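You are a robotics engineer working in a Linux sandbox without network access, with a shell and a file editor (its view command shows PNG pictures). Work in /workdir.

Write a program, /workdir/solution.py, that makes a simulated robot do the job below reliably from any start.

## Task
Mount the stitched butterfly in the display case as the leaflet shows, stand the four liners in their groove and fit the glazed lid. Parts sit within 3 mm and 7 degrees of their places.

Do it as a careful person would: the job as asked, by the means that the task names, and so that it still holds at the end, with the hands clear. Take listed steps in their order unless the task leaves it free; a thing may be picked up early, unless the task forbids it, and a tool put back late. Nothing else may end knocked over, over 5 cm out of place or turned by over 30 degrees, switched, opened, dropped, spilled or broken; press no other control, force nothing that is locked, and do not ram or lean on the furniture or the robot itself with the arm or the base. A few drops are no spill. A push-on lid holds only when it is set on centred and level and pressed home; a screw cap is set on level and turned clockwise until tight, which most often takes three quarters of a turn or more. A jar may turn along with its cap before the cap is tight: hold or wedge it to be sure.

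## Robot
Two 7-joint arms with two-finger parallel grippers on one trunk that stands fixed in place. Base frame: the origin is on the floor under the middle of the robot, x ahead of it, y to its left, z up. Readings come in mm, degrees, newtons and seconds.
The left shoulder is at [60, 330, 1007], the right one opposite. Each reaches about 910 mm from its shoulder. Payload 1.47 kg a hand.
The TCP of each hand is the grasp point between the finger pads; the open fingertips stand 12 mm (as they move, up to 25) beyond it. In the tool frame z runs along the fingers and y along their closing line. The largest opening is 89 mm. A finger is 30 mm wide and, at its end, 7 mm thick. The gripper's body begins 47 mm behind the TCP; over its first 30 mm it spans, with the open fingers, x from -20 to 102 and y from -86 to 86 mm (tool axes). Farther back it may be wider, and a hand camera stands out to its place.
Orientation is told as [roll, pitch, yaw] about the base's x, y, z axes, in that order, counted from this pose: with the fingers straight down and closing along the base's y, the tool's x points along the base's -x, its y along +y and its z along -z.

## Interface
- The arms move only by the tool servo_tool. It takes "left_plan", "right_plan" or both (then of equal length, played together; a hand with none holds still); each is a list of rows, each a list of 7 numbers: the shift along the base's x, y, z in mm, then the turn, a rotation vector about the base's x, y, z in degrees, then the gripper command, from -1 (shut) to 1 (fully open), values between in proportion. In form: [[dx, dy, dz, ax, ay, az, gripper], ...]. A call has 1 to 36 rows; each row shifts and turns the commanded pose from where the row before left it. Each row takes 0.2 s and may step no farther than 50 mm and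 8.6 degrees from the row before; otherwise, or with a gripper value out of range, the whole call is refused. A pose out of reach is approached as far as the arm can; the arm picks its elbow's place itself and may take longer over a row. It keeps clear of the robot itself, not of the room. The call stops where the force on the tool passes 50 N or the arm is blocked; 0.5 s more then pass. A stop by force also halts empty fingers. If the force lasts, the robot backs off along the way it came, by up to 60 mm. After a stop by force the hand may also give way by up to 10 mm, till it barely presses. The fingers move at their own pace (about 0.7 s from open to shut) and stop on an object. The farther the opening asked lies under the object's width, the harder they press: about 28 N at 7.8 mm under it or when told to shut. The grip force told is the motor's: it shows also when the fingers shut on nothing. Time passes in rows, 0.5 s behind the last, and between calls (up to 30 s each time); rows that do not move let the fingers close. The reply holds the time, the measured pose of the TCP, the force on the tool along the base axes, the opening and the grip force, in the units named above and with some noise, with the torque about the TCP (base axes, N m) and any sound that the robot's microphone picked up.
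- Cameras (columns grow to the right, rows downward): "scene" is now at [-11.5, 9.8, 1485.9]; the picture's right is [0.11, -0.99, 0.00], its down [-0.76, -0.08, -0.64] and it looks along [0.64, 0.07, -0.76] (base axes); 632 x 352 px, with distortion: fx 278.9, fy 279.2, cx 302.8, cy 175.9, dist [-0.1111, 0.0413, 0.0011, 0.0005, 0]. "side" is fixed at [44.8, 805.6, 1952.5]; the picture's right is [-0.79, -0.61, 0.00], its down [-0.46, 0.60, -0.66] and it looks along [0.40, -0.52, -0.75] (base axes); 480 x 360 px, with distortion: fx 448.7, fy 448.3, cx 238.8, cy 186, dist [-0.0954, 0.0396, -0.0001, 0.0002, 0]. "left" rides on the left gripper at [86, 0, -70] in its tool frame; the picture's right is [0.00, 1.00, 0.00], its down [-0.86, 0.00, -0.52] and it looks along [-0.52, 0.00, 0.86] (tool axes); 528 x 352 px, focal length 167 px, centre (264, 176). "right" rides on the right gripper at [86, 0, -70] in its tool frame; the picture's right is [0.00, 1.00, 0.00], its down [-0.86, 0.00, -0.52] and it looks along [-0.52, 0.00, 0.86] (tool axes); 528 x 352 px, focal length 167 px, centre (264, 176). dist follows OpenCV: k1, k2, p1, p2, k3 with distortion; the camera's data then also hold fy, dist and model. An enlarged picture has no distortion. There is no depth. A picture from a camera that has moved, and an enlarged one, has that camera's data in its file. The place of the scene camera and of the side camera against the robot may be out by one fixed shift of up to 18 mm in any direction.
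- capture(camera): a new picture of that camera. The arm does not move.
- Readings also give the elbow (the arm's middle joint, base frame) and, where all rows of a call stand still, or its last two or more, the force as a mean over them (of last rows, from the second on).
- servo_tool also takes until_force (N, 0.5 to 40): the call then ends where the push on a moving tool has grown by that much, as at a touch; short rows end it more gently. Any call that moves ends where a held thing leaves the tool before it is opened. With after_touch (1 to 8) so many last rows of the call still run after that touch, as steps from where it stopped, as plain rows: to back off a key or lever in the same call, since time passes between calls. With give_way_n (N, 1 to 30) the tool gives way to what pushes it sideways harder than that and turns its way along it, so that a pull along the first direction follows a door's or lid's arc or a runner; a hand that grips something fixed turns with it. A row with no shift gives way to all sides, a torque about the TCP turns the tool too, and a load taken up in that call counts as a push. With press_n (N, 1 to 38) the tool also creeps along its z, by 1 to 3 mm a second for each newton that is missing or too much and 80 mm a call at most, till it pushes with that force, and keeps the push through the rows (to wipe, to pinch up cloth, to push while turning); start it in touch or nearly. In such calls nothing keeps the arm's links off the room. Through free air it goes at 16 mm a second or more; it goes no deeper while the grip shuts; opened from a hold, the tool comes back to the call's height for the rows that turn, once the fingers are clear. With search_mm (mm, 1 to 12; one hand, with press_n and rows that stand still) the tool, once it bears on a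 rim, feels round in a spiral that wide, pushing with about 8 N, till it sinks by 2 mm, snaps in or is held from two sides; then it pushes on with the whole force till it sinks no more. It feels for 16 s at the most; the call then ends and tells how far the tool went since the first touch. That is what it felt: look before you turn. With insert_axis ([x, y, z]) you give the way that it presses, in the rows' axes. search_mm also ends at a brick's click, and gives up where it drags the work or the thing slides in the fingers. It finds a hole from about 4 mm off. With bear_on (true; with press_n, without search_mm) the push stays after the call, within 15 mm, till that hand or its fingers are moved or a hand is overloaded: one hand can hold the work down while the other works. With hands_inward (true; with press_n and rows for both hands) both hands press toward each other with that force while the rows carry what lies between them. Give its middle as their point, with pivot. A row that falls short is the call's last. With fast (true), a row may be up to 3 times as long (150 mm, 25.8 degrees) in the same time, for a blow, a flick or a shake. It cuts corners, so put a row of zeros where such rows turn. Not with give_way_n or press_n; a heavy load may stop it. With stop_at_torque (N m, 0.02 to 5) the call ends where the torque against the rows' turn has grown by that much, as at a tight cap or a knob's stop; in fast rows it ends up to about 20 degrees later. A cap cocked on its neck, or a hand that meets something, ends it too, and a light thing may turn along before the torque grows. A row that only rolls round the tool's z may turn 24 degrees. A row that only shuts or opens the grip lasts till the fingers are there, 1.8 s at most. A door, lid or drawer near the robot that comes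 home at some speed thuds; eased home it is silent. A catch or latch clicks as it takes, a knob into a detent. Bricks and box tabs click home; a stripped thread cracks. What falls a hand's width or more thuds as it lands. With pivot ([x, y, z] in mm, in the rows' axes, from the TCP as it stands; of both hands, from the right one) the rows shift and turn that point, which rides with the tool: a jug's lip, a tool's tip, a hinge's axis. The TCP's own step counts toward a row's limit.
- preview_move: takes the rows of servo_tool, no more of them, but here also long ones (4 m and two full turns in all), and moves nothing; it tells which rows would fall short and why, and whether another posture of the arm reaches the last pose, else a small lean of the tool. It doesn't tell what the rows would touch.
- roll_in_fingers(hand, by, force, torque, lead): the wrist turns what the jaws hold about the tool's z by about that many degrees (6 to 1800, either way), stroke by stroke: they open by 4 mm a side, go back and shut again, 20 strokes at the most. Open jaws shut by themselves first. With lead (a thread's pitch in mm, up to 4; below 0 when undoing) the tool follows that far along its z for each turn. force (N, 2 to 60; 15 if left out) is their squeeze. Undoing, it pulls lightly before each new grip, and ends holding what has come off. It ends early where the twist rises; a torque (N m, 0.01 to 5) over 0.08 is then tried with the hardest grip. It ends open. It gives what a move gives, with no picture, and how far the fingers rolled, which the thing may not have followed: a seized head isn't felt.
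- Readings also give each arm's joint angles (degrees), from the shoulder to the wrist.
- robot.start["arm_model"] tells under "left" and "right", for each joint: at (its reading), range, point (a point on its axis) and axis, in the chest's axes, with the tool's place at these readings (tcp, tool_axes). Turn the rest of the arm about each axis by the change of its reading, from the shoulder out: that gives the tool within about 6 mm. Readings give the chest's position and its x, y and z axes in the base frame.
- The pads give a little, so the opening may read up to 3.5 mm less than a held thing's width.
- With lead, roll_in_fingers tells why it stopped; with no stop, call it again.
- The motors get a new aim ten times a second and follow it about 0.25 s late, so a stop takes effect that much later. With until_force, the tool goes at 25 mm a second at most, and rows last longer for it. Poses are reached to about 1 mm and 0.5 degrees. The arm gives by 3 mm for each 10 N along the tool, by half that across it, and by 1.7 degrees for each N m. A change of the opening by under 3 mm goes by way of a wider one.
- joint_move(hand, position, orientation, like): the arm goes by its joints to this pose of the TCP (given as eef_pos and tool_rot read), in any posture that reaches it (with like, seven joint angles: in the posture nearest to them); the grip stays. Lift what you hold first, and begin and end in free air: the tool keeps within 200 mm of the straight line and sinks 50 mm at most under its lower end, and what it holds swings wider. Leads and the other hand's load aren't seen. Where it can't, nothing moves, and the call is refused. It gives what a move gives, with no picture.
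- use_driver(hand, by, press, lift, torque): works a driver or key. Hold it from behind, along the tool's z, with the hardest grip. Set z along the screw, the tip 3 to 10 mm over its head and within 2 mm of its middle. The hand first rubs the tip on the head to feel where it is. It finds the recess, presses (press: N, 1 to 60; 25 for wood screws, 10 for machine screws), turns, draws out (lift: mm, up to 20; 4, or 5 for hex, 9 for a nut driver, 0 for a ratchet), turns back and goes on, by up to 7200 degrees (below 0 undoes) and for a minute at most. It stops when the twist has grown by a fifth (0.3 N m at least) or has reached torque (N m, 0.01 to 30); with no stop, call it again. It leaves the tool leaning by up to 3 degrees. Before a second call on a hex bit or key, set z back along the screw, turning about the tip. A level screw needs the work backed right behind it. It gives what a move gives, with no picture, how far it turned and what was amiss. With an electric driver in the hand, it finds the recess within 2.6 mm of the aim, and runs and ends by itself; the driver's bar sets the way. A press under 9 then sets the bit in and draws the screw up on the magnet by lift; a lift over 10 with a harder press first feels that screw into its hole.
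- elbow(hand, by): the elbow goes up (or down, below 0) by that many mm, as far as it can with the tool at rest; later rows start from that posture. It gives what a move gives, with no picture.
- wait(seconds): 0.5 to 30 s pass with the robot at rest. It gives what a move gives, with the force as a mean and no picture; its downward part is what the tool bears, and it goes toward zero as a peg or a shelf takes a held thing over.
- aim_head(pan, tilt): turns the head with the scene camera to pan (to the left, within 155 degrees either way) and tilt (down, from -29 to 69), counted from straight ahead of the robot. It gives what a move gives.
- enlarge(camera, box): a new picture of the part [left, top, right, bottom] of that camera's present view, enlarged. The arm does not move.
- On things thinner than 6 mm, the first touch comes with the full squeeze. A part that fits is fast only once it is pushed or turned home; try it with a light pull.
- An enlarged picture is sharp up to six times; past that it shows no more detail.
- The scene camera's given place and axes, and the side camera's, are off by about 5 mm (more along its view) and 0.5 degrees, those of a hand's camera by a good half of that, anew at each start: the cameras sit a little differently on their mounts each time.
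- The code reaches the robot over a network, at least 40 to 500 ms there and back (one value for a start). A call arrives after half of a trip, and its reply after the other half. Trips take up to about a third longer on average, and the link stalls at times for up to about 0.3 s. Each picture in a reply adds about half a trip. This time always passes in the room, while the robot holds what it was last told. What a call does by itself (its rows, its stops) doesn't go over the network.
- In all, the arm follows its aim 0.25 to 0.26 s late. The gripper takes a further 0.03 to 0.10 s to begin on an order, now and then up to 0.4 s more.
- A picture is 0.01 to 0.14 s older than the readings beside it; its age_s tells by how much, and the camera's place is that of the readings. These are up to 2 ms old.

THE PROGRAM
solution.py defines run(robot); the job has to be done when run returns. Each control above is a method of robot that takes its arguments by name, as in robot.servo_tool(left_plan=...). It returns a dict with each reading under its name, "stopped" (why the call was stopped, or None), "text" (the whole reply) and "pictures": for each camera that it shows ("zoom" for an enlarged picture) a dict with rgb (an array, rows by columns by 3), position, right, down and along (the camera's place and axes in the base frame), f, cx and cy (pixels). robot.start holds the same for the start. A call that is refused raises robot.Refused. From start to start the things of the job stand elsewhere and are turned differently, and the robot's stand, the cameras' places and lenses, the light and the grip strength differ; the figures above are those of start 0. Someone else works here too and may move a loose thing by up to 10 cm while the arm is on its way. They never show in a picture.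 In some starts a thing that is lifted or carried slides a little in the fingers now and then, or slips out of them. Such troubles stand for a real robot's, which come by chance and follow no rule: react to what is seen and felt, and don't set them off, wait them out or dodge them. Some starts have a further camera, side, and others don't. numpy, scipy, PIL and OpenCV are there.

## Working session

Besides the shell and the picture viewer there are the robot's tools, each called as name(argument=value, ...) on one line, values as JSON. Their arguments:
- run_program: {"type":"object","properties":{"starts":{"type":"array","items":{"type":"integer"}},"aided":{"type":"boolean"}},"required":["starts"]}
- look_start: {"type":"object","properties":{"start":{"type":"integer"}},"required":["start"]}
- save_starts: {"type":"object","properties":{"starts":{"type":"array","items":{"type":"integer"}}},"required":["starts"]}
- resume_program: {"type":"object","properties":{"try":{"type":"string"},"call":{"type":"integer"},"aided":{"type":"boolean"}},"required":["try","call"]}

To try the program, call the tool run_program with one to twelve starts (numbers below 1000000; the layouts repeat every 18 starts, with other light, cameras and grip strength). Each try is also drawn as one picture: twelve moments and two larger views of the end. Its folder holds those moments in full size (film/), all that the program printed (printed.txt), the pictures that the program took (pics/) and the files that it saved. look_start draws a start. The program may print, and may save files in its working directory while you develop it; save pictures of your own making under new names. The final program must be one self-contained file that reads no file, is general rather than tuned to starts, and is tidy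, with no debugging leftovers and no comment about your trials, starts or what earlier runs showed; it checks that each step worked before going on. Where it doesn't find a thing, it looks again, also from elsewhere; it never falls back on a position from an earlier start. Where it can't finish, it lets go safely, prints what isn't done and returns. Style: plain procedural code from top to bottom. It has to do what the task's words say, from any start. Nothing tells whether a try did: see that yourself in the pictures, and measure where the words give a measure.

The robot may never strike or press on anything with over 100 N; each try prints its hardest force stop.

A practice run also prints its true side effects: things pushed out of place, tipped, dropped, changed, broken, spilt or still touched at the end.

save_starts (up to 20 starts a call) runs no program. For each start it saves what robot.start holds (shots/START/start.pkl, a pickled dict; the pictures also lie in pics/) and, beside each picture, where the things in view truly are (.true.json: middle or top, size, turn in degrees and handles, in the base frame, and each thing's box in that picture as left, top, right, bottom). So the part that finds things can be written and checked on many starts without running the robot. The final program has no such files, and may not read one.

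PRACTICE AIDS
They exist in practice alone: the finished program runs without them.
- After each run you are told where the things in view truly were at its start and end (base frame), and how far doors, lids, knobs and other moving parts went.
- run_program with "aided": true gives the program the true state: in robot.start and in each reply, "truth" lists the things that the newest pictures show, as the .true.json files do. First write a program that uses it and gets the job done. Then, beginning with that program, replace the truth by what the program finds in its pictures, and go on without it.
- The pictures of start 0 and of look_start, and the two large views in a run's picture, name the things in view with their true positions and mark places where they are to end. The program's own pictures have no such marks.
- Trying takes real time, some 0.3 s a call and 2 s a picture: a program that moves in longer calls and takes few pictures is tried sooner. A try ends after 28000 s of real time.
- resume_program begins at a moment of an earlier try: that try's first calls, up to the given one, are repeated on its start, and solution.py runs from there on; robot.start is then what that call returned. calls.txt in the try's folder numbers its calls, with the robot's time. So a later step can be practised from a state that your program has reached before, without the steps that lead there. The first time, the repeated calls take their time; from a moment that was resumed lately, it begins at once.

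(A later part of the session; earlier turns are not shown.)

```bash
cd /workdir; cat src/6_job.py; cat dev/build.py; cat dev/trace.txt; cat dev/lg.sh; cat dev/lib.py
```

```text
# ---------------------------------------------------------------- handling

def holding(tips, width):
    """The hand's pose whose fingertips lie at this pose when they hold something so wide."""
    return tips @ shift(z=finger_length(width))


def easiest(hands, grips, poses):
    """Of these hands and grips, each also turned half round, the pair that suits all of a thing's poses best."""
    options = [(hand, grip @ turn(z=angle)) for hand in hands for grip in grips for angle in (0, 180)]
    return min(options, key=lambda option: sum(strain(option[0], pose @ option[1]) for pose in poses))


def take_hold(name, hand, grip, width, top):
    """Closes the hand on a thing of this height after a last look at it. Tells whether it holds it."""
    pose = STATE["at"][name]
    over = top + 9 - carry(grip, [0, 0, -finger_length(width)])[2]
    make_ready(hand)
    if not travel(hand, shift(z=over) @ pose @ grip, width + 13):
        park(hand)
        return False
    pose = follow(name, pose, [look_at(hand, name, pose)], FLAT, 6)
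    if pose is None:
        return False
    STATE["at"][name] = pose
    settle(hand, shift(z=over - 4) @ pose @ grip, [[0, 0, -25]], 1.2)
    if move(hand, [pose @ grip], step=4, until_force=5):
        set_fingers(hand, width - 9)
        if abs(opening(hand) - width + 0.7) < 2.5:
            return True
        set_fingers(hand, width + 10)
    rise(hand, 30)
    return False


def near(pose, goal, within):
    return norm(pose[:2, 3] - goal[:2, 3]) < within and abs(wrapped(heading(pose) - heading(goal), 180)) < within / 2


def slide(name, hands, grips, width, top, way):
    """Drags a thing along the table through these poses, and looks whether it got there."""
    for _ in range(5):
        pose = STATE["at"][name]
        if near(pose, way[-1], 10):
            return
        goals = [goal @ turn(z=180 * round((heading(pose) - heading(goal)) / 180)) for goal in way]
        hand, grip = easiest(hands, grips, [pose, goals[-1]])
        if take_hold(name, hand, grip, width, top):
            pose = STATE["at"][name]
            held = inv(hand_pose(hand)) @ pose
            move(hand, [upright(goal, pose[2, 3]) @ inv(held) for goal in goals], step=5, until_force=15)
            STATE["at"][name] = pose = upright(hand_pose(hand) @ held, pose[2, 3])
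            set_fingers(hand, width + 8)
            rise(hand, 45)
            pose = follow(name, pose, [look_at(hand, name, pose)], FLAT, 6)
            if pose is not None:
                STATE["at"][name] = pose
                continue
        find_large(name, hand, STATE["at"][name][:3, 3])
    raise Unfinished("the " + name + " can't be slid")


def wall_grips(height, angles):
    """Grips on the walls of the case or the lid; the angle 0 stands for the front wall."""
    return [holding(turn(z=angle) @ shift(along, -90 if angle % 180 else -75, height) @ turn(z=90), 10)
            for angle in angles for along in (-50, 0, 50)]


def work_place(case, block):
    """A place for the case, nearer to the robot, where the hands reach all of it."""
    place = shift(-45, min(0, block[1, 3] - case[1, 3]) - 8) @ case
    while place[0, 3] > STATE["edge"] + 98 and min(
            spare_reach(thing["hand"], holding(place @ thing["seat"] @ thing["grip"], thing["width"]))
            for thing in THINGS.values() if "seat" in thing) < 40:
        place = shift(-5) @ place
    return place


def fetch_case(hands):
    place = STATE["place"]
    slide("case", hands, wall_grips(22, [0]), 10, WALL, [shift(STATE["at"]["case"][0, 3] - place[0, 3] - 10) @ place, place])


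def make_room():
    """Slides the lid and the liner block to the right and draws the case forward."""
    survey()
    find_large("lid", "right", np.array([STATE["edge"] + 150, -350]))
    calibrate("right", "lid")
    case = find_large("case", "right", np.array([STATE["edge"] + 280, 0]))
    block = find_large("block", "right", carry(case, [0, -170, 0]))
    lid = STATE["at"]["lid"]
    STATE["home"], STATE["place"] = {"case": case, "block": block}, work_place(case, block)
    nearer = min(0, corners("case", case)[:, 0].min() - corners("block", block)[:, 0].max() - 14)
    aside = shift(nearer, corners("case", STATE["place"])[:, 1].min() - corners("block", block)[:, 1].max() - 25) @ block
    gap = corners("block", aside)[:, 1].min() - corners("lid", lid)[:, 1].max()
    slide("lid", ["right"], wall_grips(19, (0, 90, 180, 270)), 9, 28,
          [shift(min(0, STATE["edge"] + 125 - lid[0, 3]), min(0, gap - 30)) @ lid])
    slide("block", ["right"], [holding(shift(0, -18, 30) @ turn(z=90), 6)], 6, 42, [shift(nearer) @ block, aside])
    fetch_case(["right"])
    calibrate("left", "case")
    calibrate_head()


def grasps(name, hand):
    return opening(hand) > 0.6 * THINGS[name]["width"]


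def watch(name, hand, pose, spread):
    """Looks at a thing at the case, and at the case, and notes where they are. Tells whether both were seen."""
    case = STATE["at"]["case"]
    head = [look("scene", carry(case, ring(135) + [0, 0, 30]))] if name == "lid" else []
    if spread:
        pose = follow(name, pose, [look_at(hand, name, pose)] + head, spread, 10)
    if pose is None:
        return False
    STATE["at"][name] = pose
    case = follow("case", case, without([look_at(hand, "case", case)] + head, solids(name, pose)), FLAT, 6)
    if case is None:
        return False
    STATE["at"]["case"] = case
    return True


def hover(name, hand, held, spot):
    """Brings the held thing over a spot in the case. Gives its pose in the hand's frame, or None if it or the case is lost."""
    for _ in range(4):
        travel(hand, shift(z=8) @ STATE["at"]["case"] @ spot @ inv(held), clear=56 - held[2, 3], step=30)
        spread = [6] * 6 if THINGS[name]["kind"] in ("wing", "lid") else None
        if not grasps(name, hand) or not watch(name, hand, hand_pose(hand) @ held, spread):
            return None
        held = inv(hand_pose(hand)) @ STATE["at"][name]
        if np.abs(offset(shift(z=8) @ STATE["at"]["case"] @ spot, STATE["at"][name])).max() < 3.5:
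            return held
    return None


def gauge(name, hand, held, spot):
    """Stands the held thing on a level spot in the case, which shows how it sits in the fingers."""
    held = hover(name, hand, held, spot)
    if held is None:
        return None
    settle(hand, shift(z=8) @ STATE["at"]["case"] @ spot @ inv(held), [held[:3, 3]], 1)
    if rise(hand, -16, 2, until_force=10) or not grasps(name, hand):
        return None
    pose = upright(hand_pose(hand) @ held, STATE["table"] + spot[2, 3])
    if not watch(name, hand, pose, [6, 1, 0, 0, 0, 0.5] if name in LINERS else None):
        return None
    held = inv(hand_pose(hand)) @ STATE["at"][name]
    rise(hand, THINGS[name]["rim"] - spot[2, 3] + 3)
    return held


def insert(name, hand, held):
    """Lowers the held thing into its seat. Tells whether it went in."""
    thing = THINGS[name]
    seat, short = thing["seat"], 3 if name == "body" else 0
    inward = -np.sign(np.r_[seat[:2, 3], 0]) * (name in LINERS)
    entry = shift(*1.5 * inward) @ upright(seat, thing["rim"])
    for attempt in range(4):
        if name in LINERS:
            held = gauge(name, hand, held, shift(*-8.25 * inward) @ upright(seat, WALL))
        elif name == "body":
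            held = gauge(name, hand, held, shift(0, -13, PAD))
        else:
            held = hover(name, hand, held, entry)
        if held is None:
            return False
        case = STATE["at"]["case"]
        settle(hand, shift(z=2) @ case @ entry @ inv(held), carry(held, thing["foot"]), 0.4 if thing["hand"] == "left" else 0.6)
        if name not in LINERS or (rise(hand, PAD + 4 - thing["rim"], 2, until_force=5) and move(
                hand, [case @ shift(*-0.7 * inward) @ upright(seat, PAD + 3) @ inv(held)], step=1)):
            floor = (case @ seat @ inv(held))[2, 3]
            rise(hand, floor + (short or -4) - hand_pose(hand)[2, 3], 1.5, until_force=20)
            if hand_pose(hand)[2, 3] > floor + short + 2.5 and attempt and name not in LINERS:
                move(hand, [], rest=5, press_n=12, search_mm=2 + attempt)
            if hand_pose(hand)[2, 3] < floor + short + 2.5:
                return True
        rise(hand, (case @ entry @ inv(held))[2, 3] + 8 - hand_pose(hand)[2, 3])
    return False


def press_home(name, hand):
    """Presses on a thing's top with shut fingers."""
    thing = THINGS[name]
    for x, y in ((0, 75.5), (-90.5, 0), (90.5, 0), (0, -75.5)) if name == "lid" else ((0, 0),):
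        top = upright(hand_pose(hand))
        top[:3, 3] = carry(STATE["at"]["case"] @ thing["seat"], [x, y, thing["top"] + finger_length(0)])
        travel(hand, shift(z=10) @ top, 0, clear=top[2, 3] + 10 - STATE["table"])
        move(hand, [shift(z=-6) @ top], step=2, until_force=15)
    rise(hand, 35)


def is_seated(name, hand):
    """Looks whether a thing that was let go sits in its place."""
    thing = THINGS[name]
    spread = {"liner": [3, 2, 0, 0, 0, 2], "body": [3, 3, 3, 0, 3, 3]}.get(thing["kind"], [3] * 6)
    if not watch(name, hand, STATE["at"]["case"] @ thing["seat"], spread):
        return False
    error = offset(STATE["at"]["case"] @ thing["seat"], STATE["at"][name])
    return norm(error[:3]) < 2.5 + (name == "body") and norm(error[3:]) < 5


def mount(names):
    """Puts one of these things into its place in the case."""
    for _ in range(5):
        name = find(names)
        thing = THINGS[name]
        hand, grip = easiest([thing["hand"]], [holding(thing["grip"], thing["width"])],
                             [STATE["at"][name], STATE["at"]["case"] @ thing["seat"]])
        if not take_hold(name, hand, grip, thing["width"], thing["top"]):
            continue
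        held = shift(z=(inv(hand_pose(hand)) @ STATE["at"][name] @ grip)[2, 3]) @ inv(grip)
        if name == "body":
            held[1, 3] = (inv(hand_pose(hand)) @ STATE["at"][name])[1, 3]
        rise(hand, 14, 3)
        went = insert(name, hand, held)
        set_fingers(hand, thing["width"] + 5)
        rise(hand, 35, 7)
        if went:
            if name in ("body", "lid") or not is_seated(name, hand):
                press_home(name, hand)
                is_seated(name, hand)
            STATE["mounted"].append(name)
            return name
        raise Unfinished("the " + name + " doesn't go in")
    raise Unfinished("the " + names[0] + " doesn't go in")


def push(name, hand, tips, goal):
    """Pushes a thing along the table with two spread fingers, whose tips touch it at this pose in its frame."""
    pose, grip = STATE["at"][name], holding(tips, 70)
    make_ready(hand)
    travel(hand, pose @ grip @ shift(0, -8, 65), 70)
    if move(hand, [pose @ grip @ shift(0, -8, 0)], step=5, until_force=8):
        move(hand, [pose @ grip, upright(goal, pose[2, 3]) @ grip], step=5, until_force=20)
        STATE["at"][name] = upright(hand_pose(hand) @ inv(grip), pose[2, 3])
    move(hand, [hand_pose(hand) @ shift(0, -8, 0), hand_pose(hand) @ shift(0, -8, 65)], step=15)


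def put_back():
    home = STATE["home"]
    push("case", "right", shift(0, -80 - 16, 6), home["case"])
    find_large("block", "right", STATE["at"]["block"][:3, 3])
    push("block", "right", shift(95 + 16, 0, 4) @ turn(z=90), home["block"])
    find_large("block", "right", STATE["at"]["block"][:3, 3])
    park("right")


def begin(robot):
    STATE.update(robot=robot, read=dict(robot.start), table=740.0, calibrated=[], at={}, mounted=[], stitches={},
                 mount={camera: np.zeros(6) for camera in ("left", "right", "scene")}, width={hand: 89 for hand in SIDE})
    STATE["whole"] = {hand: read_picture(robot.start["pictures"][hand], hand) for hand in SIDE}
    STATE["wrist"] = {hand: inv(hand_pose(hand)) @ STATE["whole"][hand]["given"] for hand in SIDE}
    order("aim_head", pan=0, tilt=50)
    STATE["whole"]["scene"] = read_picture(order("capture", camera="scene")["pictures"]["scene"], "scene")


def run(robot):
    begin(robot)
    try:
        make_room()
        job()
    except Unfinished as reason:
        print("Not done:", reason)


def job():
    for group in ("hind wing", "hind wing", "fore wing", "fore wing", "body", "far liner", "near liner", "left liner",
                  "right liner", "lid"):
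        names = [name for name in THINGS if group in name and name not in STATE["mounted"]]
        if names:
            mount(names)
    put_back()
import sys, glob, pickle, base64, zlib
src=''.join(open(f).read() for f in sorted(glob.glob('/workdir/src/[0-9]_*.py')))
if len(sys.argv)>1 and sys.argv[1]=='final':
    open('/workdir/solution.py','w').write(src); sys.exit()
res='';n=0;code=''
if len(sys.argv)>2 and sys.argv[1]=='exp': code=open(sys.argv[2]).read()
elif len(sys.argv)>2:   # build.py run call [code]
    n=int(sys.argv[2]); st=pickle.load(open(glob.glob(f'/workdir/runs/{sys.argv[1]}*/state{n:03d}.pkl')[0],'rb'))
    for w in st['whole'].values(): w['shape']=w['gray'].shape; w.pop('rgb',None); w.pop('gray')
    for s in st['stitches'].values(): s['looks']=s['looks']
    res=base64.b85encode(zlib.compress(pickle.dumps(st))).decode(); code=open(sys.argv[3]).read() if len(sys.argv)>3 else 'job()'
tr=open('/workdir/dev/trace.txt').read().split()
open('/workdir/solution.py','w').write(src+f'\n_RESUME={res!r}\n_RESUME_N={n}\n_RESUME_CODE={code!r}\n_TRACE={tr!r}\n'+open('/workdir/dev/debug.py').read())
make_room find_large slide take_hold calibrate calibrate_head mount find_part identify_body hover gauge insert press_home is_seated put_back push
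#!/bin/bash
# lg.sh run from to : compact log
awk -v a=${2:-0} -v b=${3:-99999} '{n=substr($1,2)+0; if(n>=a&&n<=b)print}' /workdir/runs/$1*/log.txt | sed -E 's/ +/ /g; s/ M \[[^]]*\]//; s/, /,/g; s/\{.until_force.: ([0-9]+)\}/uf\1/; s/ d \[[^]]*\]//' | cut -c1-${W:-210}
import glob, pickle, os, sys
for _f in sorted(glob.glob('/workdir/src/[0-9]_*.py')): exec(compile(open(_f).read(),_f,'exec'))
np.set_printoptions(precision=2,suppress=True,linewidth=160)
STATE['mount']={k:np.zeros(6) for k in('left','right','scene')}
def lp(path,cam='left'):
    d=pickle.load(open('/workdir/runs/'+path+'.pkl','rb')); p=read_picture(d,cam); p['r']=d.get('r'); p['raw']=d['rgb']; return p
def draw(pic,items,scale=1.5,marks=None):
    im=cv2.resize(np.ascontiguousarray(pic.get('raw',pic['rgb']).astype(np.uint8)[:,:,::-1]),None,fx=scale,fy=scale,interpolation=cv2.INTER_CUBIC)
    for shape,pose in items:
        for s in shape:
            _,c,_=hull(pic,carry(pose,s)); cv2.polylines(im,[(((c+.5)*scale-.5)*16).astype(np.int32)],True,(0,255,0),1,cv2.LINE_AA,4)
    for m in marks or []:
        for p in m['found']: cv2.circle(im,tuple((((p+.5)*scale-.5)).round().astype(int)),1,(0,0,255),-1)
    return im
def sheet(name,ims,cols,maxw=1600):
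    H=max(i.shape[0] for i in ims); W=max(i.shape[1] for i in ims); rows=-(-len(ims)//cols)
    m=np.zeros((H*rows,W*cols,3),np.uint8)
    for k,im in enumerate(ims):
        if im.ndim==2: im=np.dstack([im]*3)
        m[k//cols*H:k//cols*H+im.shape[0],k%cols*W:k%cols*W+im.shape[1]]=im
    if m.shape[1]>maxw: s=maxw/m.shape[1]; m=cv2.resize(m,None,fx=s,fy=s,interpolation=cv2.INTER_AREA)
    cv2.imwrite('/workdir/pics/'+name+'.png',m)
def show(T): return f"({T[0,3]:.2f},{T[1,3]:.2f},{T[2,3]:.2f}) yaw {heading(T):.2f} lean {lean(T):.2f}"
def u8(v): return np.nan_to_num(v).clip(0,255).astype(np.uint8)[:,:,::-1].copy()
def handpose(r,h):
    T=shift(*r[h+'_eef_pos']); T[:3,:3]=Rotation.from_euler('xyz',r[h+'_tool_rot'],degrees=True).as_matrix(); return T@turn(z=90)
def gridded(pic,T,half,step,every=5,crop=None):
    v=u8(plan_view(pic,T,plan_grid(half,step))); n=round(half/step); o=v.copy()
    for t in range(-int(half//every)*every,int(half)+1,every):
        k=int(round(n+t/step)); c=(0,0,255) if t==0 else (0,200,0); cv2.line(o,(k,0),(k,2*n),c,1); cv2.line(o,(0,k),(2*n,k),c,1)
    return cv2.addWeighted(v,.6,o,.4,0)
def fit_shape(make,g,gs,views,reaches,tone=-1,verbose=True):
    """views: list of [pose,pics,spread]"""
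    g=np.array(g,float); n=len(g)
    for reach in reaches:
        S=make(g); V=np.vstack(S); D=np.stack([(np.vstack(make(g+e*1e-3))-V)/1e-3 for e in np.eye(n)],-1)
        starts=np.cumsum([0]+[len(s) for s in S])
        def dP(P):
            out=[]
            for q in P:
                best=None
                for s0,s in zip(starts,S):
                    a=s[:,None];b=s[None];d=b-a;t=((q-a)*d).sum(-1)/((d*d).sum(-1)+1e-9);e=norm(a+d*t[...,None]-q,axis=-1)+(t<0)+(t>1)
                    i,j=np.unravel_index(e.argmin(),e.shape)
                    if best is None or e[i,j]<best[0]: best=(e[i,j],D[s0+i]*(1-t[i,j])+D[s0+j]*t[i,j])
                out.append(best[1])
            return np.array(out).reshape(-1,3,n)
        M=[[(m,dP(m['points']),p) for p in ps for m in [edge_marks(S,T,p,reach,tone)]] for T,ps,_ in views]
        def mis(v): return np.concatenate([edge_misfit({**m,'points':m['points']+j@v[:n]},nudged(views[k][0],v[n+6*k:n+6*k+6]),p) for k in range(len(views)) for m,j,p in M[k]])
        v=solve(mis,np.r_[gs,np.concatenate([w[2] for w in views])],reach/6); g=g+v[:n]
        for k,w in enumerate(views): w[0]=nudged(w[0],v[n+6*k:n+6*k+6])
        if verbose: print(reach,g,np.median(abs(mis(v))).round(3))
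    return g
def fingers(hand,w):
    tip=np.interp(w,[0,22,44,62,89],[24.6,25,23.8,20.8,12])
    return [carry(hand,s) for side in(-1,1) for s in(box((side*w/2,side*(w/2+6.5)),(-16,16),(-tip,40-tip)),box((side*w/2,side*(w/2+13)),(-9,9),(7-tip,45-tip)),
        np.vstack([box((side*w/2,side*(w/2+16)),(-10,10),(40-tip,)),box((side*(w/2+5),side*(w/3+58)),(-10,10),(70-tip,))]))]
def block_own(p,h):
    p['blockers']=fingers(handpose(p['r'],h),p['r'][h+'_width']); return p
import json
def lh(path,cam='left'):
    d=json.load(open(path[:-4]+'.json')); d['rgb']=cv2.imread(path)[:,:,::-1].copy(); p=read_picture(d,cam); p['raw']=d['rgb']; return p
def zooms(run): return sorted(glob.glob(f'/workdir/runs/{run}/pics/*zoom*.png'))
def looks(run):
    """call number -> picture, as the program had it"""
    out={}
    for f,z in zip(sorted(glob.glob(f'/workdir/runs/{run}*/look*.pkl'),key=lambda s:int(s.split('look')[-1][:-4])),sorted(glob.glob(f'/workdir/runs/{run}*/pics/*zoom*.png'),key=lambda s:int(s.split('/')[-1].split('_')[0]))):
        d=pickle.load(open(f,'rb')); raw=cv2.imread(z)[:,:,::-1].copy(); rgb=cv2.GaussianBlur(raw.astype(np.float32),(0,0),0.6)
        out[d['n']]={**d,'raw':raw,'rgb':rgb,'gray':rgb.mean(2)}
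    return out
def state(run,n): return pickle.load(open(glob.glob(f'/workdir/runs/{run}*/state{n:03d}.pkl')[0],'rb'))
def recal(L,mount):
    for p in L.values(): p['pose']=nudged(p['given'],mount[p['camera']])
```

```bash
cd /workdir; cat dev/debug.py; cat dev/e1.py; cat dev/ed.py; ls runs; ls runs/013_start3 | head -30; df -h . | tail -1; nproc
```

```text
# ======== debug add-on (not part of the final program)
import pickle as _pk, time as _tm, traceback as _tb
np.set_printoptions(precision=2, suppress=True, linewidth=200)
_D = {"n": 0, "k": 0, "depth": 0}
_log = open("log.txt", "w")
def LOG(*a): print(f"[{_D['n']}]" + " " * _D["depth"], *a, file=_log, flush=True)
def SH(T): return "None" if T is None else f"({T[0,3]:.1f},{T[1,3]:.1f},{T[2,3]:.1f}|{heading(T):.1f},{lean(T):.1f})"
def _fmt(v):
    if isinstance(v, np.ndarray) and v.shape == (4, 4): return SH(v)
    if isinstance(v, (tuple, list)): return "[" + ",".join(_fmt(x) for x in v[:3]) + "]"
    if isinstance(v, dict): return "pic"
    if isinstance(v, np.ndarray) and v.size > 6: return "arr"
    if isinstance(v, (float, np.floating)): return f"{v:.2f}"
    return str(v)[:60]
_order = order
def order(control, **a):
    _D["n"] += 1
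    r = _order(control, **a)
    if control == "servo_tool":
        h = "left" if "left_plan" in a else "right"; rows = np.array(a[h + "_plan"])
        extra = [l for l in r["text"].split("\n") if any(w in l.lower() for w in ("sound", "click", "thud", "short", "search", "felt", "stop", "slid", "left the"))]
        LOG("  .", h[0], len(rows), rows[:, :3].sum(0).round(1), f"g{(rows[-1,6]+1)*44.5:.0f}", {k: v for k, v in a.items() if "plan" not in k} or "", SH(hand_pose(h)), "F", r[h + "_wrist_force"], "M", r[h + "_moment"], "w", r[h + "_width"], r[h + "_gripper_force"], "J", [int(j) for j in r[h + "_joint angles"]], *[e.replace("the force on the tool changed by as much as was asked; the commanded pose now lies on the row's line, as far along as the tool got", "TOUCH")[:260] for e in extra])
    elif control not in ("enlarge",): LOG("  .", control, r.get("stopped") or "", STATE["read"].get(a.get("hand", "") + "_joint angles", ""), SH(hand_pose(a["hand"])) if "hand" in a else "", "t", STATE["read"]["time_s"])
    if "truth" in r and control == "enlarge":
        ch = []
        for t in r["truth"]:
            if "centre" in t and "yaw" in t:
                key = (t["name"], tuple(t["centre"]), t["yaw"], t["tilt"])
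                if key not in _D.setdefault("seen", set()): _D["seen"].add(key); ch.append(f"{t['name']}{[int(x) for x in t['centre']]}y{t['yaw']:.0f}t{t['tilt']}")
        if ch: LOG("  T", *ch)
    return r
_look = look
def look(camera, points):
    p = _look(camera, points); p["n"] = _D["n"]; p["camera"] = camera
    _pk.dump({k: v for k, v in p.items() if k not in ("rgb", "gray")}, open(f"look{_D['n']:03d}.pkl", "wb")); return p
def _overlay(tag, shape, pose, pics):
    ims = []
    for p in pics[:2]:
        im = np.ascontiguousarray(p["rgb"].astype(np.uint8)[:, :, ::-1])
        for ss, col in ((p["blockers"], (255, 0, 255)), ([carry(pose, s) for s in shape], (0, 255, 0))):
            for s in ss: cv2.polylines(im, [(np.clip(hull(p, s)[1], -3000, 3000) * 16).astype(np.int32)], True, col, 1, cv2.LINE_AA, 4)
        ims.append(im)
    _D["k"] += 1
    cv2.imwrite(f"ov{_D['n']:03d}_{_D['k']:03d}_{tag}.jpg", np.hstack([np.pad(i, ((0, max(j.shape[0] for j in ims) - i.shape[0]), (0, 0), (0, 0))) for i in ims]), [cv2.IMWRITE_JPEG_QUALITY, 88])
_fit = fit
def fit(outs, pose, pics, spread, reach):
    out = _fit(outs, pose, pics, spread, reach); shape = [s for o in outs for s in o[0]]
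    tag = next((n.replace(" ", "") for n, t in THINGS.items() if t["shape"] is outs[0][0]), "")
    if tag:
        LOG("  fit", tag, [p.get("n") for p in pics], SH(out[0]), "d", offset(pose, out[0]), f"share {out[1]:.2f}")
        if reach > 1 and (out[1] > 0.5 or reach < 10): _overlay(tag, shape, out[0], pics)
    return out
def _trace(name):
    f = globals()[name]
    def g(*a, **k):
        LOG(">", name, *[_fmt(x) for x in a]); _D["depth"] += 1
        if name in _CHECK: _pk.dump({k2: v for k2, v in STATE.items() if k2 not in ("robot", "read", "survey")}, open(f"state{_D['n']:03d}.pkl", "wb"))
        try: r = f(*a, **k)
        finally: _D["depth"] -= 1
        if r is not None or name in ("hover", "gauge", "follow_wing", "surface", "read_wing"): LOG("<", name, _fmt(r), offset(np.eye(4), r) if name in ("hover", "gauge") and r is not None else offset(STATE["at"]["case"] @ THINGS[a[0]]["seat"], STATE["at"][a[0]]) if name == "is_seated" else "")
        if name == "sight_in": LOG(STATE["mount"][a[0]], SH(STATE["at"][a[1]]))
        return r
    globals()[name] = g
_CHECK = ("mount", "put_back", "make_room")
for _n in _TRACE:
    if _n in globals(): _trace(_n)
_run = run
def run(robot):
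    t0 = _tm.time()
    try:
        if _RESUME:
            import base64, zlib
            STATE.update(_pk.loads(zlib.decompress(base64.b85decode(_RESUME))), robot=robot, read=dict(robot.start))
            for c, w in STATE["whole"].items(): w["gray"] = np.zeros(w.pop("shape"))
            _D["n"] = _RESUME_N
            order("servo_tool", left_plan=[[0] * 6 + [float(np.clip(STATE["width"]["left"] / 44.5 - 1, -1, 1))]])
            exec(_RESUME_CODE, globals())
        elif _RESUME_CODE: begin(robot); exec(_RESUME_CODE, globals())
        else: _run(robot)
    except Exception:
        LOG(_tb.format_exc()); print(_tb.format_exc()[-300:])
    print("calls", _D["n"], "real", int(_tm.time() - t0), "sim", STATE["read"].get("time_s"), "mounted", len(STATE["mounted"]))
make_room()
x = STATE["home"]["case"][0, 3]
if abs(x - 731) < 3 or abs(x - 623) < 3:
    for n in LINERS + ["lid"]: mount([n])
    put_back()
elif abs(x - 680) < 3:
    for n in ["body"] + LINERS + ["lid"]: mount([n])
    put_back()
else:
    job()
def sub(f,a,b,c=1):
    f='/workdir/src/'+f if '/' not in f else f
    s=open(f).read(); assert a in s,(f,a); open(f,'w').write(s.replace(a,b,c))
002_start8
003_start17
004_start17
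005_start17
006_start17
007_start17
008_start0
008_start20
008_start22
008_start24
008_start31
008_start33
008_start46
008_start59
009_start8
010_start1
010_start3
010_start5
010_start8
011_start1
011_start3
011_start5
011_start8
012_start1
012_start3
012_start5
012_start8
013_start1
013_start3
013_start5
013_start8
014_start20
014_start22
014_start24
014_start31
calls.txt
film
film.png
log.txt
look005.pkl
look007.pkl
look009.pkl
look011.pkl
look013.pkl
look015.pkl
look017.pkl
look019.pkl
look021.pkl
look029.pkl
look031.pkl
look039.pkl
look041.pkl
look048.pkl
look053.pkl
look055.pkl
look057.pkl
look059.pkl
look062.pkl
look064.pkl
look066.pkl
look072.pkl
look073.pkl
look074.pkl
look086.pkl
look087.pkl
/dev/vda        252G  2.9G   79G   4% /
2
```

View /workdir/start0/pics/000_scene.png

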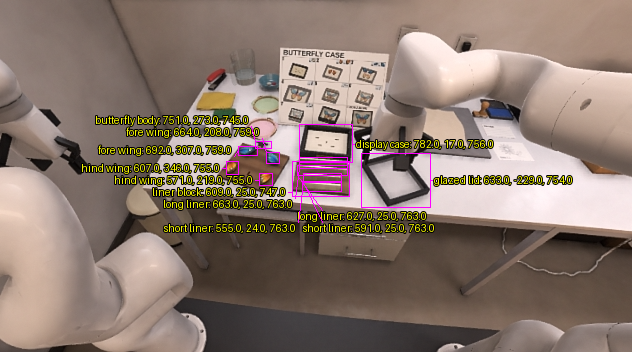

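```bash
cd /workdir/dev; W=200 ./lg.sh 014_start22 195 275 | grep -v "^\[[0-9]*\] T " | sed -E 's/ J \[[^]]*\]//' | head -110
```

```text
[195] . l 3 [0.2 0.7 0.8] g1 (570.6,-63.4,803.9|-87.6,0.2) F [0.1,-0.2,-0.6] w 10.1 27.7
[196] . l 3 [-0.5 -1. -0.2] g1 (570.7,-64.2,803.9|-87.6,0.2) F [0.0,0.3,-0.3] w 10.1 27.6
[197] . l 3 [-0.6 -0.2 -0.2] g1 (569.9,-65.2,803.9|-87.1,0.3) F [0.5,0.1,-0.6] w 10.1 27.2
[198] . l 3 [ 0.2 0.8 -0.2] g1 (569.6,-63.9,803.3|-87.6,0.2) F [-0.4,0.5,0.0] w 10.1 28.0
[199] . l 3 [ 0.5 -0.5 0.4] g1 (570.0,-63.9,803.5|-87.6,0.2) F [-0.7,0.7,-0.1] w 10.1 27.7
[200] . l 5 [ 0. 0. -6.8] g1 uf20 (570.2,-64.6,800.1|-87.6,0.2) F [-2.4,1.1,5.0] w 10.1 27.9
[201] . l 5 [0. 0. 0.] g1 {'press_n': 12,'search_mm': 3} (566.8,-64.4,794.5|-86.4,1.9) F [3.2,-1.1,5.9] w 10.1 27.4
[201] < insert True 
[202] . l 3 [0. 0. 0.] g15 (566.6,-64.9,795.0|-86.4,2.0) F [-1.1,-1.9,1.3] w 15.1 0.0
[203] . l 5 [ 0. 0. 35.] g15 (566.1,-63.1,825.0|-87.4,1.3) F [0.4,0.1,-0.3] w 15.1 0.0
[203] > press_home body left
[204] . l 2 [ 4.3 -1.3 -10.9] g0 (570.2,-63.2,814.5|-87.3,0.2) F [0.1,-0.7,0.2] w 0.0 22.7
[205] . l 10 [ 0.2 -1.2 -16.4] g0 uf15 (571.9,-65.4,804.4|-87.4,0.3) F [-1.2,1.8,8.4] w 0.0 22.3
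[206] . l 3 [ 0. 0. 35.] g0 (570.9,-64.6,834.2|-87.4,0.3) F [0.3,0.2,-0.3] w 0.0 22.7
[206] > is_seated body left
[207] fit body [207] (570.2,-65.5,749.5|-87.8,0.5) share 0.92
[208] fit case [208] (569.6,-65.5,739.5|-87.4,0.0) share 0.94
[208] < is_seated False [ 0.06 0.6 4.01 0. 0.55 -0.41]
[208] < mount body 
[208] > mount [far liner]
[208] > find_large block right [ 509.45 -277.25 739.53]
[209] . l 2 [ 0. 0. 75.3] g0 (571.0,-62.4,907.4|-87.3,0.3) F [0.4,-0.2,-1.4] w 0.0 22.1
[210] . joint_move [-21.4,-31.2,1.0,137.0,0.6,74.2,-20.9] (360.0,440.3,1019.7|-90.1,0.0) t 370.6
[211] . r 6 [ 69.9 162. -102.7] g89 (432.8,-277.9,918.3|-89.9,17.8) F [-0.1,0.2,-0.3] w 88.8 0.1
[212] fit block [212] (508.7,-277.4,739.5|-88.3,0.0) share 0.92
[212] < find_large (508.7,-277.4,739.5|-88.3,0.0) 
[212] > take_hold far liner right (0.0,0.0,52.7|90.0,0.0) 6 37
[213] . r 16 [ 129.9 2.1 -103.1] g19 (560.9,-275.2,815.1|1.8,0.1) F [0.4,0.1,0.9] w 19.3 0.1
[214] fit farliner [214] (563.7,-275.1,744.5|-88.2,0.0) share 0.92
[215] . r 3 [ 2.8 0.1 -3.9] g19 (563.1,-275.2,811.5|1.7,0.0) F [0.1,0.1,0.4] w 19.3 0.1
[216] . r 5 [ 0.6 0.1 -14.3] g19 uf5 (564.8,-275.2,797.2|1.7,0.0) F [0.5,-0.1,0.4] w 19.3 0.0
[217] . r 3 [0. 0. 0.] g0 (564.5,-275.3,796.0|1.7,0.1) F [-0.2,-0.1,0.5] w 6.1 27.4
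[217] < take_hold True 
[218] . r 5 [ 0. 0. 14.] g0 (563.2,-274.9,809.1|1.7,0.1) F [0.2,0.1,-0.3] w 6.1 27.7
[218] > insert far liner right (0.0,0.0,-51.5|-90.0,0.0)
[218] > gauge far liner right (0.0,0.0,-51.5|-90.0,0.0) (0.0,75.0,32.0|0.0,0.0)
[218] > hover far liner right (0.0,0.0,-51.5|-90.0,0.0) (0.0,75.0,32.0|0.0,0.0)
[219] . r 12 [ 81.3 212.8 21.9] g0 (646.7,-59.6,833.8|2.8,0.2) F [-0.7,-0.4,-0.4] w 6.1 26.7
[220] fit case [220] (569.7,-65.5,739.5|-87.4,0.0) share 0.72
[220] < hover (0.0,0.0,-51.5|-90.0,0.0) [ 0. 0. -51.47 -0. 0. -90. ]
[221] . r 3 [-2.1 -2.5 -2.8] g0 (644.1,-63.6,830.2|2.3,0.3) F [-0.7,-0.6,-0.5] w 6.1 27.2
[222] . r 3 [0.5 1.5 0.8] g0 (643.9,-62.7,831.1|2.8,0.2) F [0.0,-0.1,-0.4] w 6.1 26.7
[223] . r 8 [ 0. 0. -16.] g0 uf10 (644.8,-62.9,822.9|2.8,0.2) F [0.1,0.5,-0.3] w 6.1 27.5 stopped in row 8 (right hand): TOUCH
[224] fit farliner [224] (646.1,-62.3,771.5|-86.5,0.0) share 0.83
[225] fit case [225] (569.2,-65.6,739.5|-87.4,0.0) share 0.68
[226] . r 1 [0. 0. 3.] g0 (643.6,-63.0,825.1|2.8,0.2) F [-0.1,-0.3,0.2] w 6.1 26.7
[226] < gauge (1.1,0.5,-51.4|-89.3,0.2) [ 1.12 0.5 -51.37 -0.16 0.16 -89.32]
[227] . r 4 [-10.5 -0.2 -0.2] g0 (632.7,-63.1,825.3|1.9,0.2) F [-0.3,-0.9,-0.5] w 6.1 27.3
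[228] . r 7 [ 0. 0. -14.] g0 uf5 (632.9,-63.9,810.5|1.9,0.2) F [-0.2,0.3,-0.2] w 6.1 27.2
[229] . r 5 [ 2.4 0.8 -2.6] g0 (634.8,-63.0,809.5|1.9,0.2) F [-0.5,0.0,-0.4] w 6.1 27.5
[230] . r 12 [ 0. 0. -16.6] g0 uf20 (635.5,-62.3,796.7|2.0,0.3) F [-1.5,-0.4,4.6] w 6.1 26.9
[230] < insert True 
[231] . r 3 [0. 0. 0.] g11 (635.4,-62.2,797.0|2.0,0.2) F [0.1,-0.5,0.8] w 10.7 0.1
[232] . r 5 [ 0. 0. 35.] g11 (634.2,-62.4,827.2|1.9,0.2) F [0.3,0.0,-1.2] w 10.7 0.0
[232] > is_seated far liner right
[233] fit farliner [233] (637.1,-62.1,745.5|-87.5,0.0) share 0.88
[234] fit case [234] (569.9,-65.5,739.5|-87.5,0.0) share 0.80
[234] < is_seated True [-0.52 0.53 0. 0. 0. 0.01]
[234] < mount far liner 
[234] > mount [near liner]
[234] > find_large block right [ 508.7 -277.43 739.53]
[235] . r 16 [-205.1 -215.6 89.9] g89 (429.6,-279.5,915.0|-89.8,18.1) F [-0.6,0.3,0.6] w 88.9 0.1
[236] fit block [236] (510.0,-276.7,739.5|-87.5,0.0) share 0.96
[236] < find_large (510.0,-276.7,739.5|-87.5,0.0) 
[236] > take_hold near liner right (0.0,0.0,52.7|90.0,0.0) 6 37
[237] . r 16 [ 98.4 3.6 -99.8] g19 (527.2,-274.1,817.3|2.4,0.2) F [0.0,-0.6,0.5] w 18.3 0.0
[238] fit nearliner [238] (528.5,-276.4,744.5|-87.7,0.0) share 0.85
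[239] . r 3 [ 1.3 -2.3 -6.1] g19 (528.4,-276.4,811.1|2.4,0.3) F [-0.4,-0.5,-0.3] w 18.3 0.1
[240] . r 5 [ 0.1 0. -13.9] g19 uf5 (529.3,-276.6,796.7|2.4,0.2) F [0.4,0.0,0.2] w 18.3 0.0
[241] . r 3 [0. 0. 0.] g0 (529.1,-276.7,796.5|2.4,0.2) F [0.4,0.2,-0.1] w 6.1 27.7
[241] < take_hold True 
[242] . r 5 [ 0. 0. 14.] g0 (529.4,-276.5,810.4|2.4,0.2) F [0.4,-0.2,0.0] w 6.1 26.9
[242] > insert near liner right (0.0,0.0,-52.0|-90.0,0.0)
[242] > gauge near liner right (0.0,0.0,-52.0|-90.0,0.0) (0.0,-75.0,32.0|0.0,0.0)
[242] > hover near liner right (0.0,0.0,-52.0|-90.0,0.0) (0.0,-75.0,32.0|0.0,0.0)
[243] . r 12 [-34.4 207.7 21.1] g0 (493.9,-70.2,833.1|2.3,0.2) F [-0.5,-0.8,-0.3] w 6.1 27.2
[244] fit case [244] (570.7,-64.6,739.5|-87.6,0.0) share 0.88
[244] < hover (0.0,0.0,-52.0|-90.0,0.0) [ 0. 0. -51.97 0. -0. -90. ]
[245] . r 3 [ 1.9 2.4 -1.6] g0 (495.7,-66.8,830.6|2.3,0.1) F [0.8,0.5,-0.5] w 6.1 27.2
[246] . r 3 [ 0.1 -1. 0.9] g0 (495.9,-66.6,830.8|2.3,0.1) F [-0.4,-0.2,0.5] w 6.1 27.3
[247] . r 3 [-0.1 -1.2 0.7] g0 (496.9,-68.8,831.9|2.3,0.1) F [-0.5,0.8,0.5] w 6.1 26.8
[248] . r 3 [-1.1 1. -0.4] g0 (495.8,-68.6,830.8|2.8,0.1) F [-0.8,0.3,-0.5] w 6.1 27.2
[249] . r 8 [ 0. 0. -16.] g0 uf10 (496.0,-67.9,823.7|2.8,0.2) F [0.3,-0.4,0.1] w 6.1 27.6 stopped in row 8 (right hand): TOUCH
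[250] fit nearliner [250] (492.9,-66.1,771.5|-90.4,0.0) share 0.67
[251] fit case [251] (570.9,-64.3,739.5|-87.6,0.0) share 0.84
[252] . r 1 [0. 0. 3.] g0 (494.6,-67.9,826.2|2.8,0.2) F [0.5,-0.6,-0.2] w 6.1 27.1
[252] < gauge (-3.2,2.1,-52.2|-93.2,0.2) [ -3.22 2.06 -52.15 -0.09 0.24 -93.18]
[253] . r 4 [14.3 -0.8 -0.5] g0 (510.5,-68.6,825.4|5.6,0.1) F [-0.2,0.2,0.1] w 6.1 27.2
[254] . r 3 [-1.6 -0.1 0.3] g0 (508.9,-68.8,826.3|5.6,0.1) F [1.6,0.0,0.1] w 6.1 27.4
[255] . r 7 [ 0. 0. -14.] g0 uf5 (508.0,-68.2,812.3|5.6,0.2) F [0.3,0.2,-0.7] w 6.1 27.2
[256] . r 5 [-1.3 -0.6 -3.6] g0 (507.8,-69.1,808.9|5.6,0.5) F [0.3,0.5,0.0] w 6.1 27.2
[257] . r 11 [ 0. 0. -15.2] g0 uf20 (507.5,-68.4,805.5|5.6,0.5) F [0.2,0.0,-0.4] w 6.1 27.7 stopped in row 11 (right hand): TOUCH
[258] . r 2 [ 0. 0. 26.2] g0 (507.5,-68.2,832.2|5.6,0.5) F [0.3,-0.3,0.1] w 6.1 27.5
[258] > gauge near liner right (-3.2,2.1,-52.2|-93.2,0.2) (0.0,-75.0,32.0|0.0,0.0)
[258] > hover near liner right (-3.2,2.1,-52.2|-93.2,0.2) (0.0,-75.0,32.0|0.0,0.0)
[259] . r 4 [-8.3 -1. -0.5] g0 (498.9,-69.3,830.4|5.5,0.1) F [1.1,-0.7,-0.5] w 6.1 27.4
[260] fit case [260] (570.5,-64.3,739.5|-87.4,0.0) share 0.80
[260] < hover (-3.2,2.1,-52.2|-93.2,0.2) [ -3.22 2.06 -52.15 -0.09 0.24 -93.18]
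[261] . r 8 [ 0. 0. -16.] g0 uf10 (499.5,-69.3,823.2|5.6,0.1) F [0.1,0.0,-0.2] w 6.1 27.7 stopped in row 8 (right hand): TOUCH
[262] fit nearliner [262] (496.8,-67.9,771.5|-87.4,0.0) share 0.45
[262] < gauge None 
[262] < insert False 
[263] . r 3 [0. 0. 0.] g11 (499.4,-69.3,823.2|5.5,0.2) F [-0.1,0.7,-0.3] w 10.9 0.1
[264] . r 5 [ 0. 0. 35.] g11 (498.8,-69.5,859.0|5.5,0.2) F [-0.7,-0.2,0.8] w 10.9 0.0
```

```bash
cd /workdir/dev; W=220 ./lg.sh 014_start22 160 195 | sed -E 's/ J \[[^]]*\]//' | grep -v "fit body.*share 0.[0-5]" | tail -62; ls ../runs/014_start22/ov17* ../runs/014_start22/ov18*
```

```text
[160] fit case [160] (568.1,-62.8,739.5|-87.4,0.0) share 0.94
[160] < is_seated True [ 0.24 0. 0.83 0.05 -0.02 -0.42]
[160] < mount right fore wing 
[160] > mount [body]
[160] > find_part [body]
[161] . l 10 [-92.6 283.7 147.7] g89 (497.0,185.4,969.0|-90.0,18.3) F [1.0,0.7,-1.2] w 89.2 0.0
[162] > identify_body (500.9,195.0,739.5|-5.0,0.0) pic
[163] . l 6 [ -71.3 31.6 -135.4] g89 (426.1,218.4,833.6|-106.9,13.7) F [1.1,-0.5,0.1] w 89.2 0.0
[165] . l 4 [ 67.3 -22.1 12.9] g89 (494.2,196.8,849.1|-106.9,4.2) F [0.5,0.5,0.0] w 89.2 0.1
[166] fit body [164,166] (502.4,196.4,745.6|85.9,0.0) share 0.63
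[166] fit body [164,166] (503.7,196.2,745.7|-94.7,0.0) share 0.93
[166] < identify_body [body,(503.7,196.2,745.7|-94.7,0.0)] 
[166] < find_part [body,(503.7,196.2,745.7|-94.7,0.0)] 
[166] > take_hold body left (0.0,0.0,48.3|0.0,0.0) 10 34
[167] . l 5 [ 9.5 -0.6 -35.7] g23 (502.5,194.2,809.3|-94.7,0.2) F [0.2,-0.2,0.1] w 22.4 0.0
[168] fit body [168] (502.8,196.0,745.7|-94.7,0.0) share 0.94
[169] . l 3 [0.3 1.8 0.1] g23 (503.6,196.1,809.7|-94.8,0.3) F [0.3,-0.2,0.1] w 22.4 0.0
[170] . l 5 [ -0.8 -0.1 -15.8] g23 uf5 (502.4,196.2,793.7|-94.8,0.3) F [0.5,-0.6,-0.1] w 22.4 0.0
[171] . l 3 [0. 0. 0.] g1 (502.6,196.3,793.8|-94.8,0.3) F [0.7,0.5,0.9] w 10.4 28.0
[171] < take_hold True 
[172] . l 5 [ 0. 0. 14.] g1 (502.9,195.9,807.9|-94.8,0.3) F [0.2,0.6,0.2] w 10.4 28.1
[172] > insert body left (0.0,0.3,-48.1|0.0,0.0)
[172] > gauge body left (0.0,0.3,-48.1|0.0,0.0) (0.0,-13.0,14.0|0.0,0.0)
[172] > hover body left (0.0,0.3,-48.1|0.0,0.0) (0.0,-13.0,14.0|0.0,0.0)
[173] . l 14 [ 51.9 -259.3 1.8] g1 (553.3,-60.8,808.6|-87.6,0.1) F [-1.2,-0.6,-0.9] w 10.1 27.8
[174] T butterfly body[551,-61,778]y-88t2
[174] fit case [174] (568.5,-62.7,739.5|-87.5,0.0) share 0.90
[174] < hover (0.0,0.3,-48.1|0.0,0.0) [ 0. 0.33 -48.13 -0. -0. 0. ]
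[175] . l 3 [ 1.9 -2.5 1.1] g1 (556.1,-64.5,810.5|-87.1,0.1) F [1.0,-0.3,0.2] w 10.1 27.8
[176] . l 3 [-0.9 1.2 -0.8] g1 (555.2,-63.0,810.6|-87.6,0.2) F [0.3,0.1,-0.4] w 10.1 28.5
[177] . l 8 [ 0. 0. -16.] g1 uf10 (556.4,-65.0,801.7|-87.6,0.1) F [-0.1,1.3,1.1] w 10.1 28.2 stopped in row 8 (left hand): TOUCH
[178] T display case[569,-62,756]y-88t0 hind wing[548,-39,755]y-88t0 fore wing[590,-25,759]y-88t0 hind wing[550,-88,755]y-89t0 fore wing[594,-98,759]y-88t0 butterfly body[554,-65,771]y-88t2
[178] fit case [178] (569.4,-63.3,739.5|-87.4,0.0) share 0.89
[179] . l 1 [0. 0. 3.] g1 (554.8,-65.0,803.5|-87.7,0.1) F [-0.1,0.1,0.1] w 10.1 28.0
[179] < gauge (-0.0,0.3,-48.2|0.0,0.1) [ -0. 0.33 -48.17 -0.1 0.1 0. ]
[180] . l 4 [14.2 1.8 0.2] g1 (569.6,-63.3,804.7|-87.6,0.1) F [0.7,0.3,1.0] w 10.1 27.8
[181] . l 3 [-0.6 0.1 -1. ] g1 (569.5,-63.3,804.8|-87.1,0.1) F [-0.2,0.4,0.4] w 10.1 27.9
[182] . l 3 [-0.5 0.1 -1.1] g1 (568.5,-62.3,803.8|-87.6,0.1) F [0.3,0.7,0.5] w 10.1 27.5
[183] . l 3 [ 0.5 -0.9 -0.1] g1 (568.4,-63.5,802.7|-87.6,0.1) F [-1.0,-0.3,-0.8] w 10.1 28.4
[184] . l 3 [0.6 0.3 1. ] g1 (569.5,-62.4,803.7|-87.1,0.2) F [-0.6,1.1,0.8] w 10.1 27.9
[185] . l 3 [-0.5 -0.8 -0. ] g1 (569.7,-63.7,804.2|-87.7,0.4) F [-1.0,0.1,0.8] w 10.1 27.6
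[186] . l 6 [ 0. 0. -7.5] g1 uf20 (569.3,-64.1,800.4|-87.6,0.4) F [-1.5,0.7,5.7] w 10.1 27.5
[187] . l 1 [0. 0. 9.3] g1 (568.1,-63.1,805.2|-87.7,0.4) F [-0.6,0.2,-0.7] w 10.1 28.1
[187] > gauge body left (-0.0,0.3,-48.2|0.0,0.1) (0.0,-13.0,14.0|0.0,0.0)
[187] > hover body left (-0.0,0.3,-48.2|0.0,0.1) (0.0,-13.0,14.0|0.0,0.0)
[188] . l 6 [-12.1 -0.7 4.5] g1 (558.9,-63.6,811.6|-87.2,0.4) F [0.3,0.4,0.2] w 10.1 27.8
[189] T fore wing[591,-25,759]y-88t0 butterfly body[556,-64,781]y-87t1
[189] fit case [189] (569.6,-63.4,739.5|-87.4,0.0) share 0.93
[189] < hover (-0.0,0.3,-48.2|0.0,0.1) [ -0. 0.33 -48.17 -0.1 0.1 0. ]
[190] . l 3 [-2.7 -0.3 -1.9] g1 (556.3,-63.6,808.4|-87.7,0.1) F [0.3,-0.8,0.9] w 10.1 27.9
[191] . l 8 [ 0. 0. -16.] g1 uf10 (554.7,-64.7,801.7|-87.7,0.0) F [0.1,-0.6,1.1] w 10.1 27.9 stopped in row 8 (left hand): TOUCH
[192] T display case[570,-64,756]y-88t0 hind wing[549,-40,755]y-88t0 fore wing[592,-26,759]y-88t0 hind wing[551,-89,755]y-89t0 fore wing[595,-99,759]y-88t0 butterfly body[552,-65,771]y-88t1
[192] fit case [192] (570.4,-64.4,739.5|-87.5,0.0) share 0.88
[193] . l 1 [0. 0. 3.] g1 (554.8,-64.6,804.0|-87.7,0.1) F [0.2,-0.2,-0.7] w 10.1 28.2
[193] < gauge (-0.0,0.3,-48.2|-0.0,0.0) [ -0. 0.33 -48.17 0. 0. -0. ]
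[194] . l 4 [15.3 0.2 -0.3] g1 (569.9,-65.1,802.9|-87.2,0.1) F [0.0,0.6,0.1] w 10.1 28.0
[195] . l 3 [0.2 0.7 0.8] g1 (570.6,-63.4,803.9|-87.6,0.2) F [0.1,-0.2,-0.6] w 10.1 27.7
../runs/014_start22/ov174_024_case.jpg
../runs/014_start22/ov178_025_case.jpg
../runs/014_start22/ov189_026_case.jpg
```

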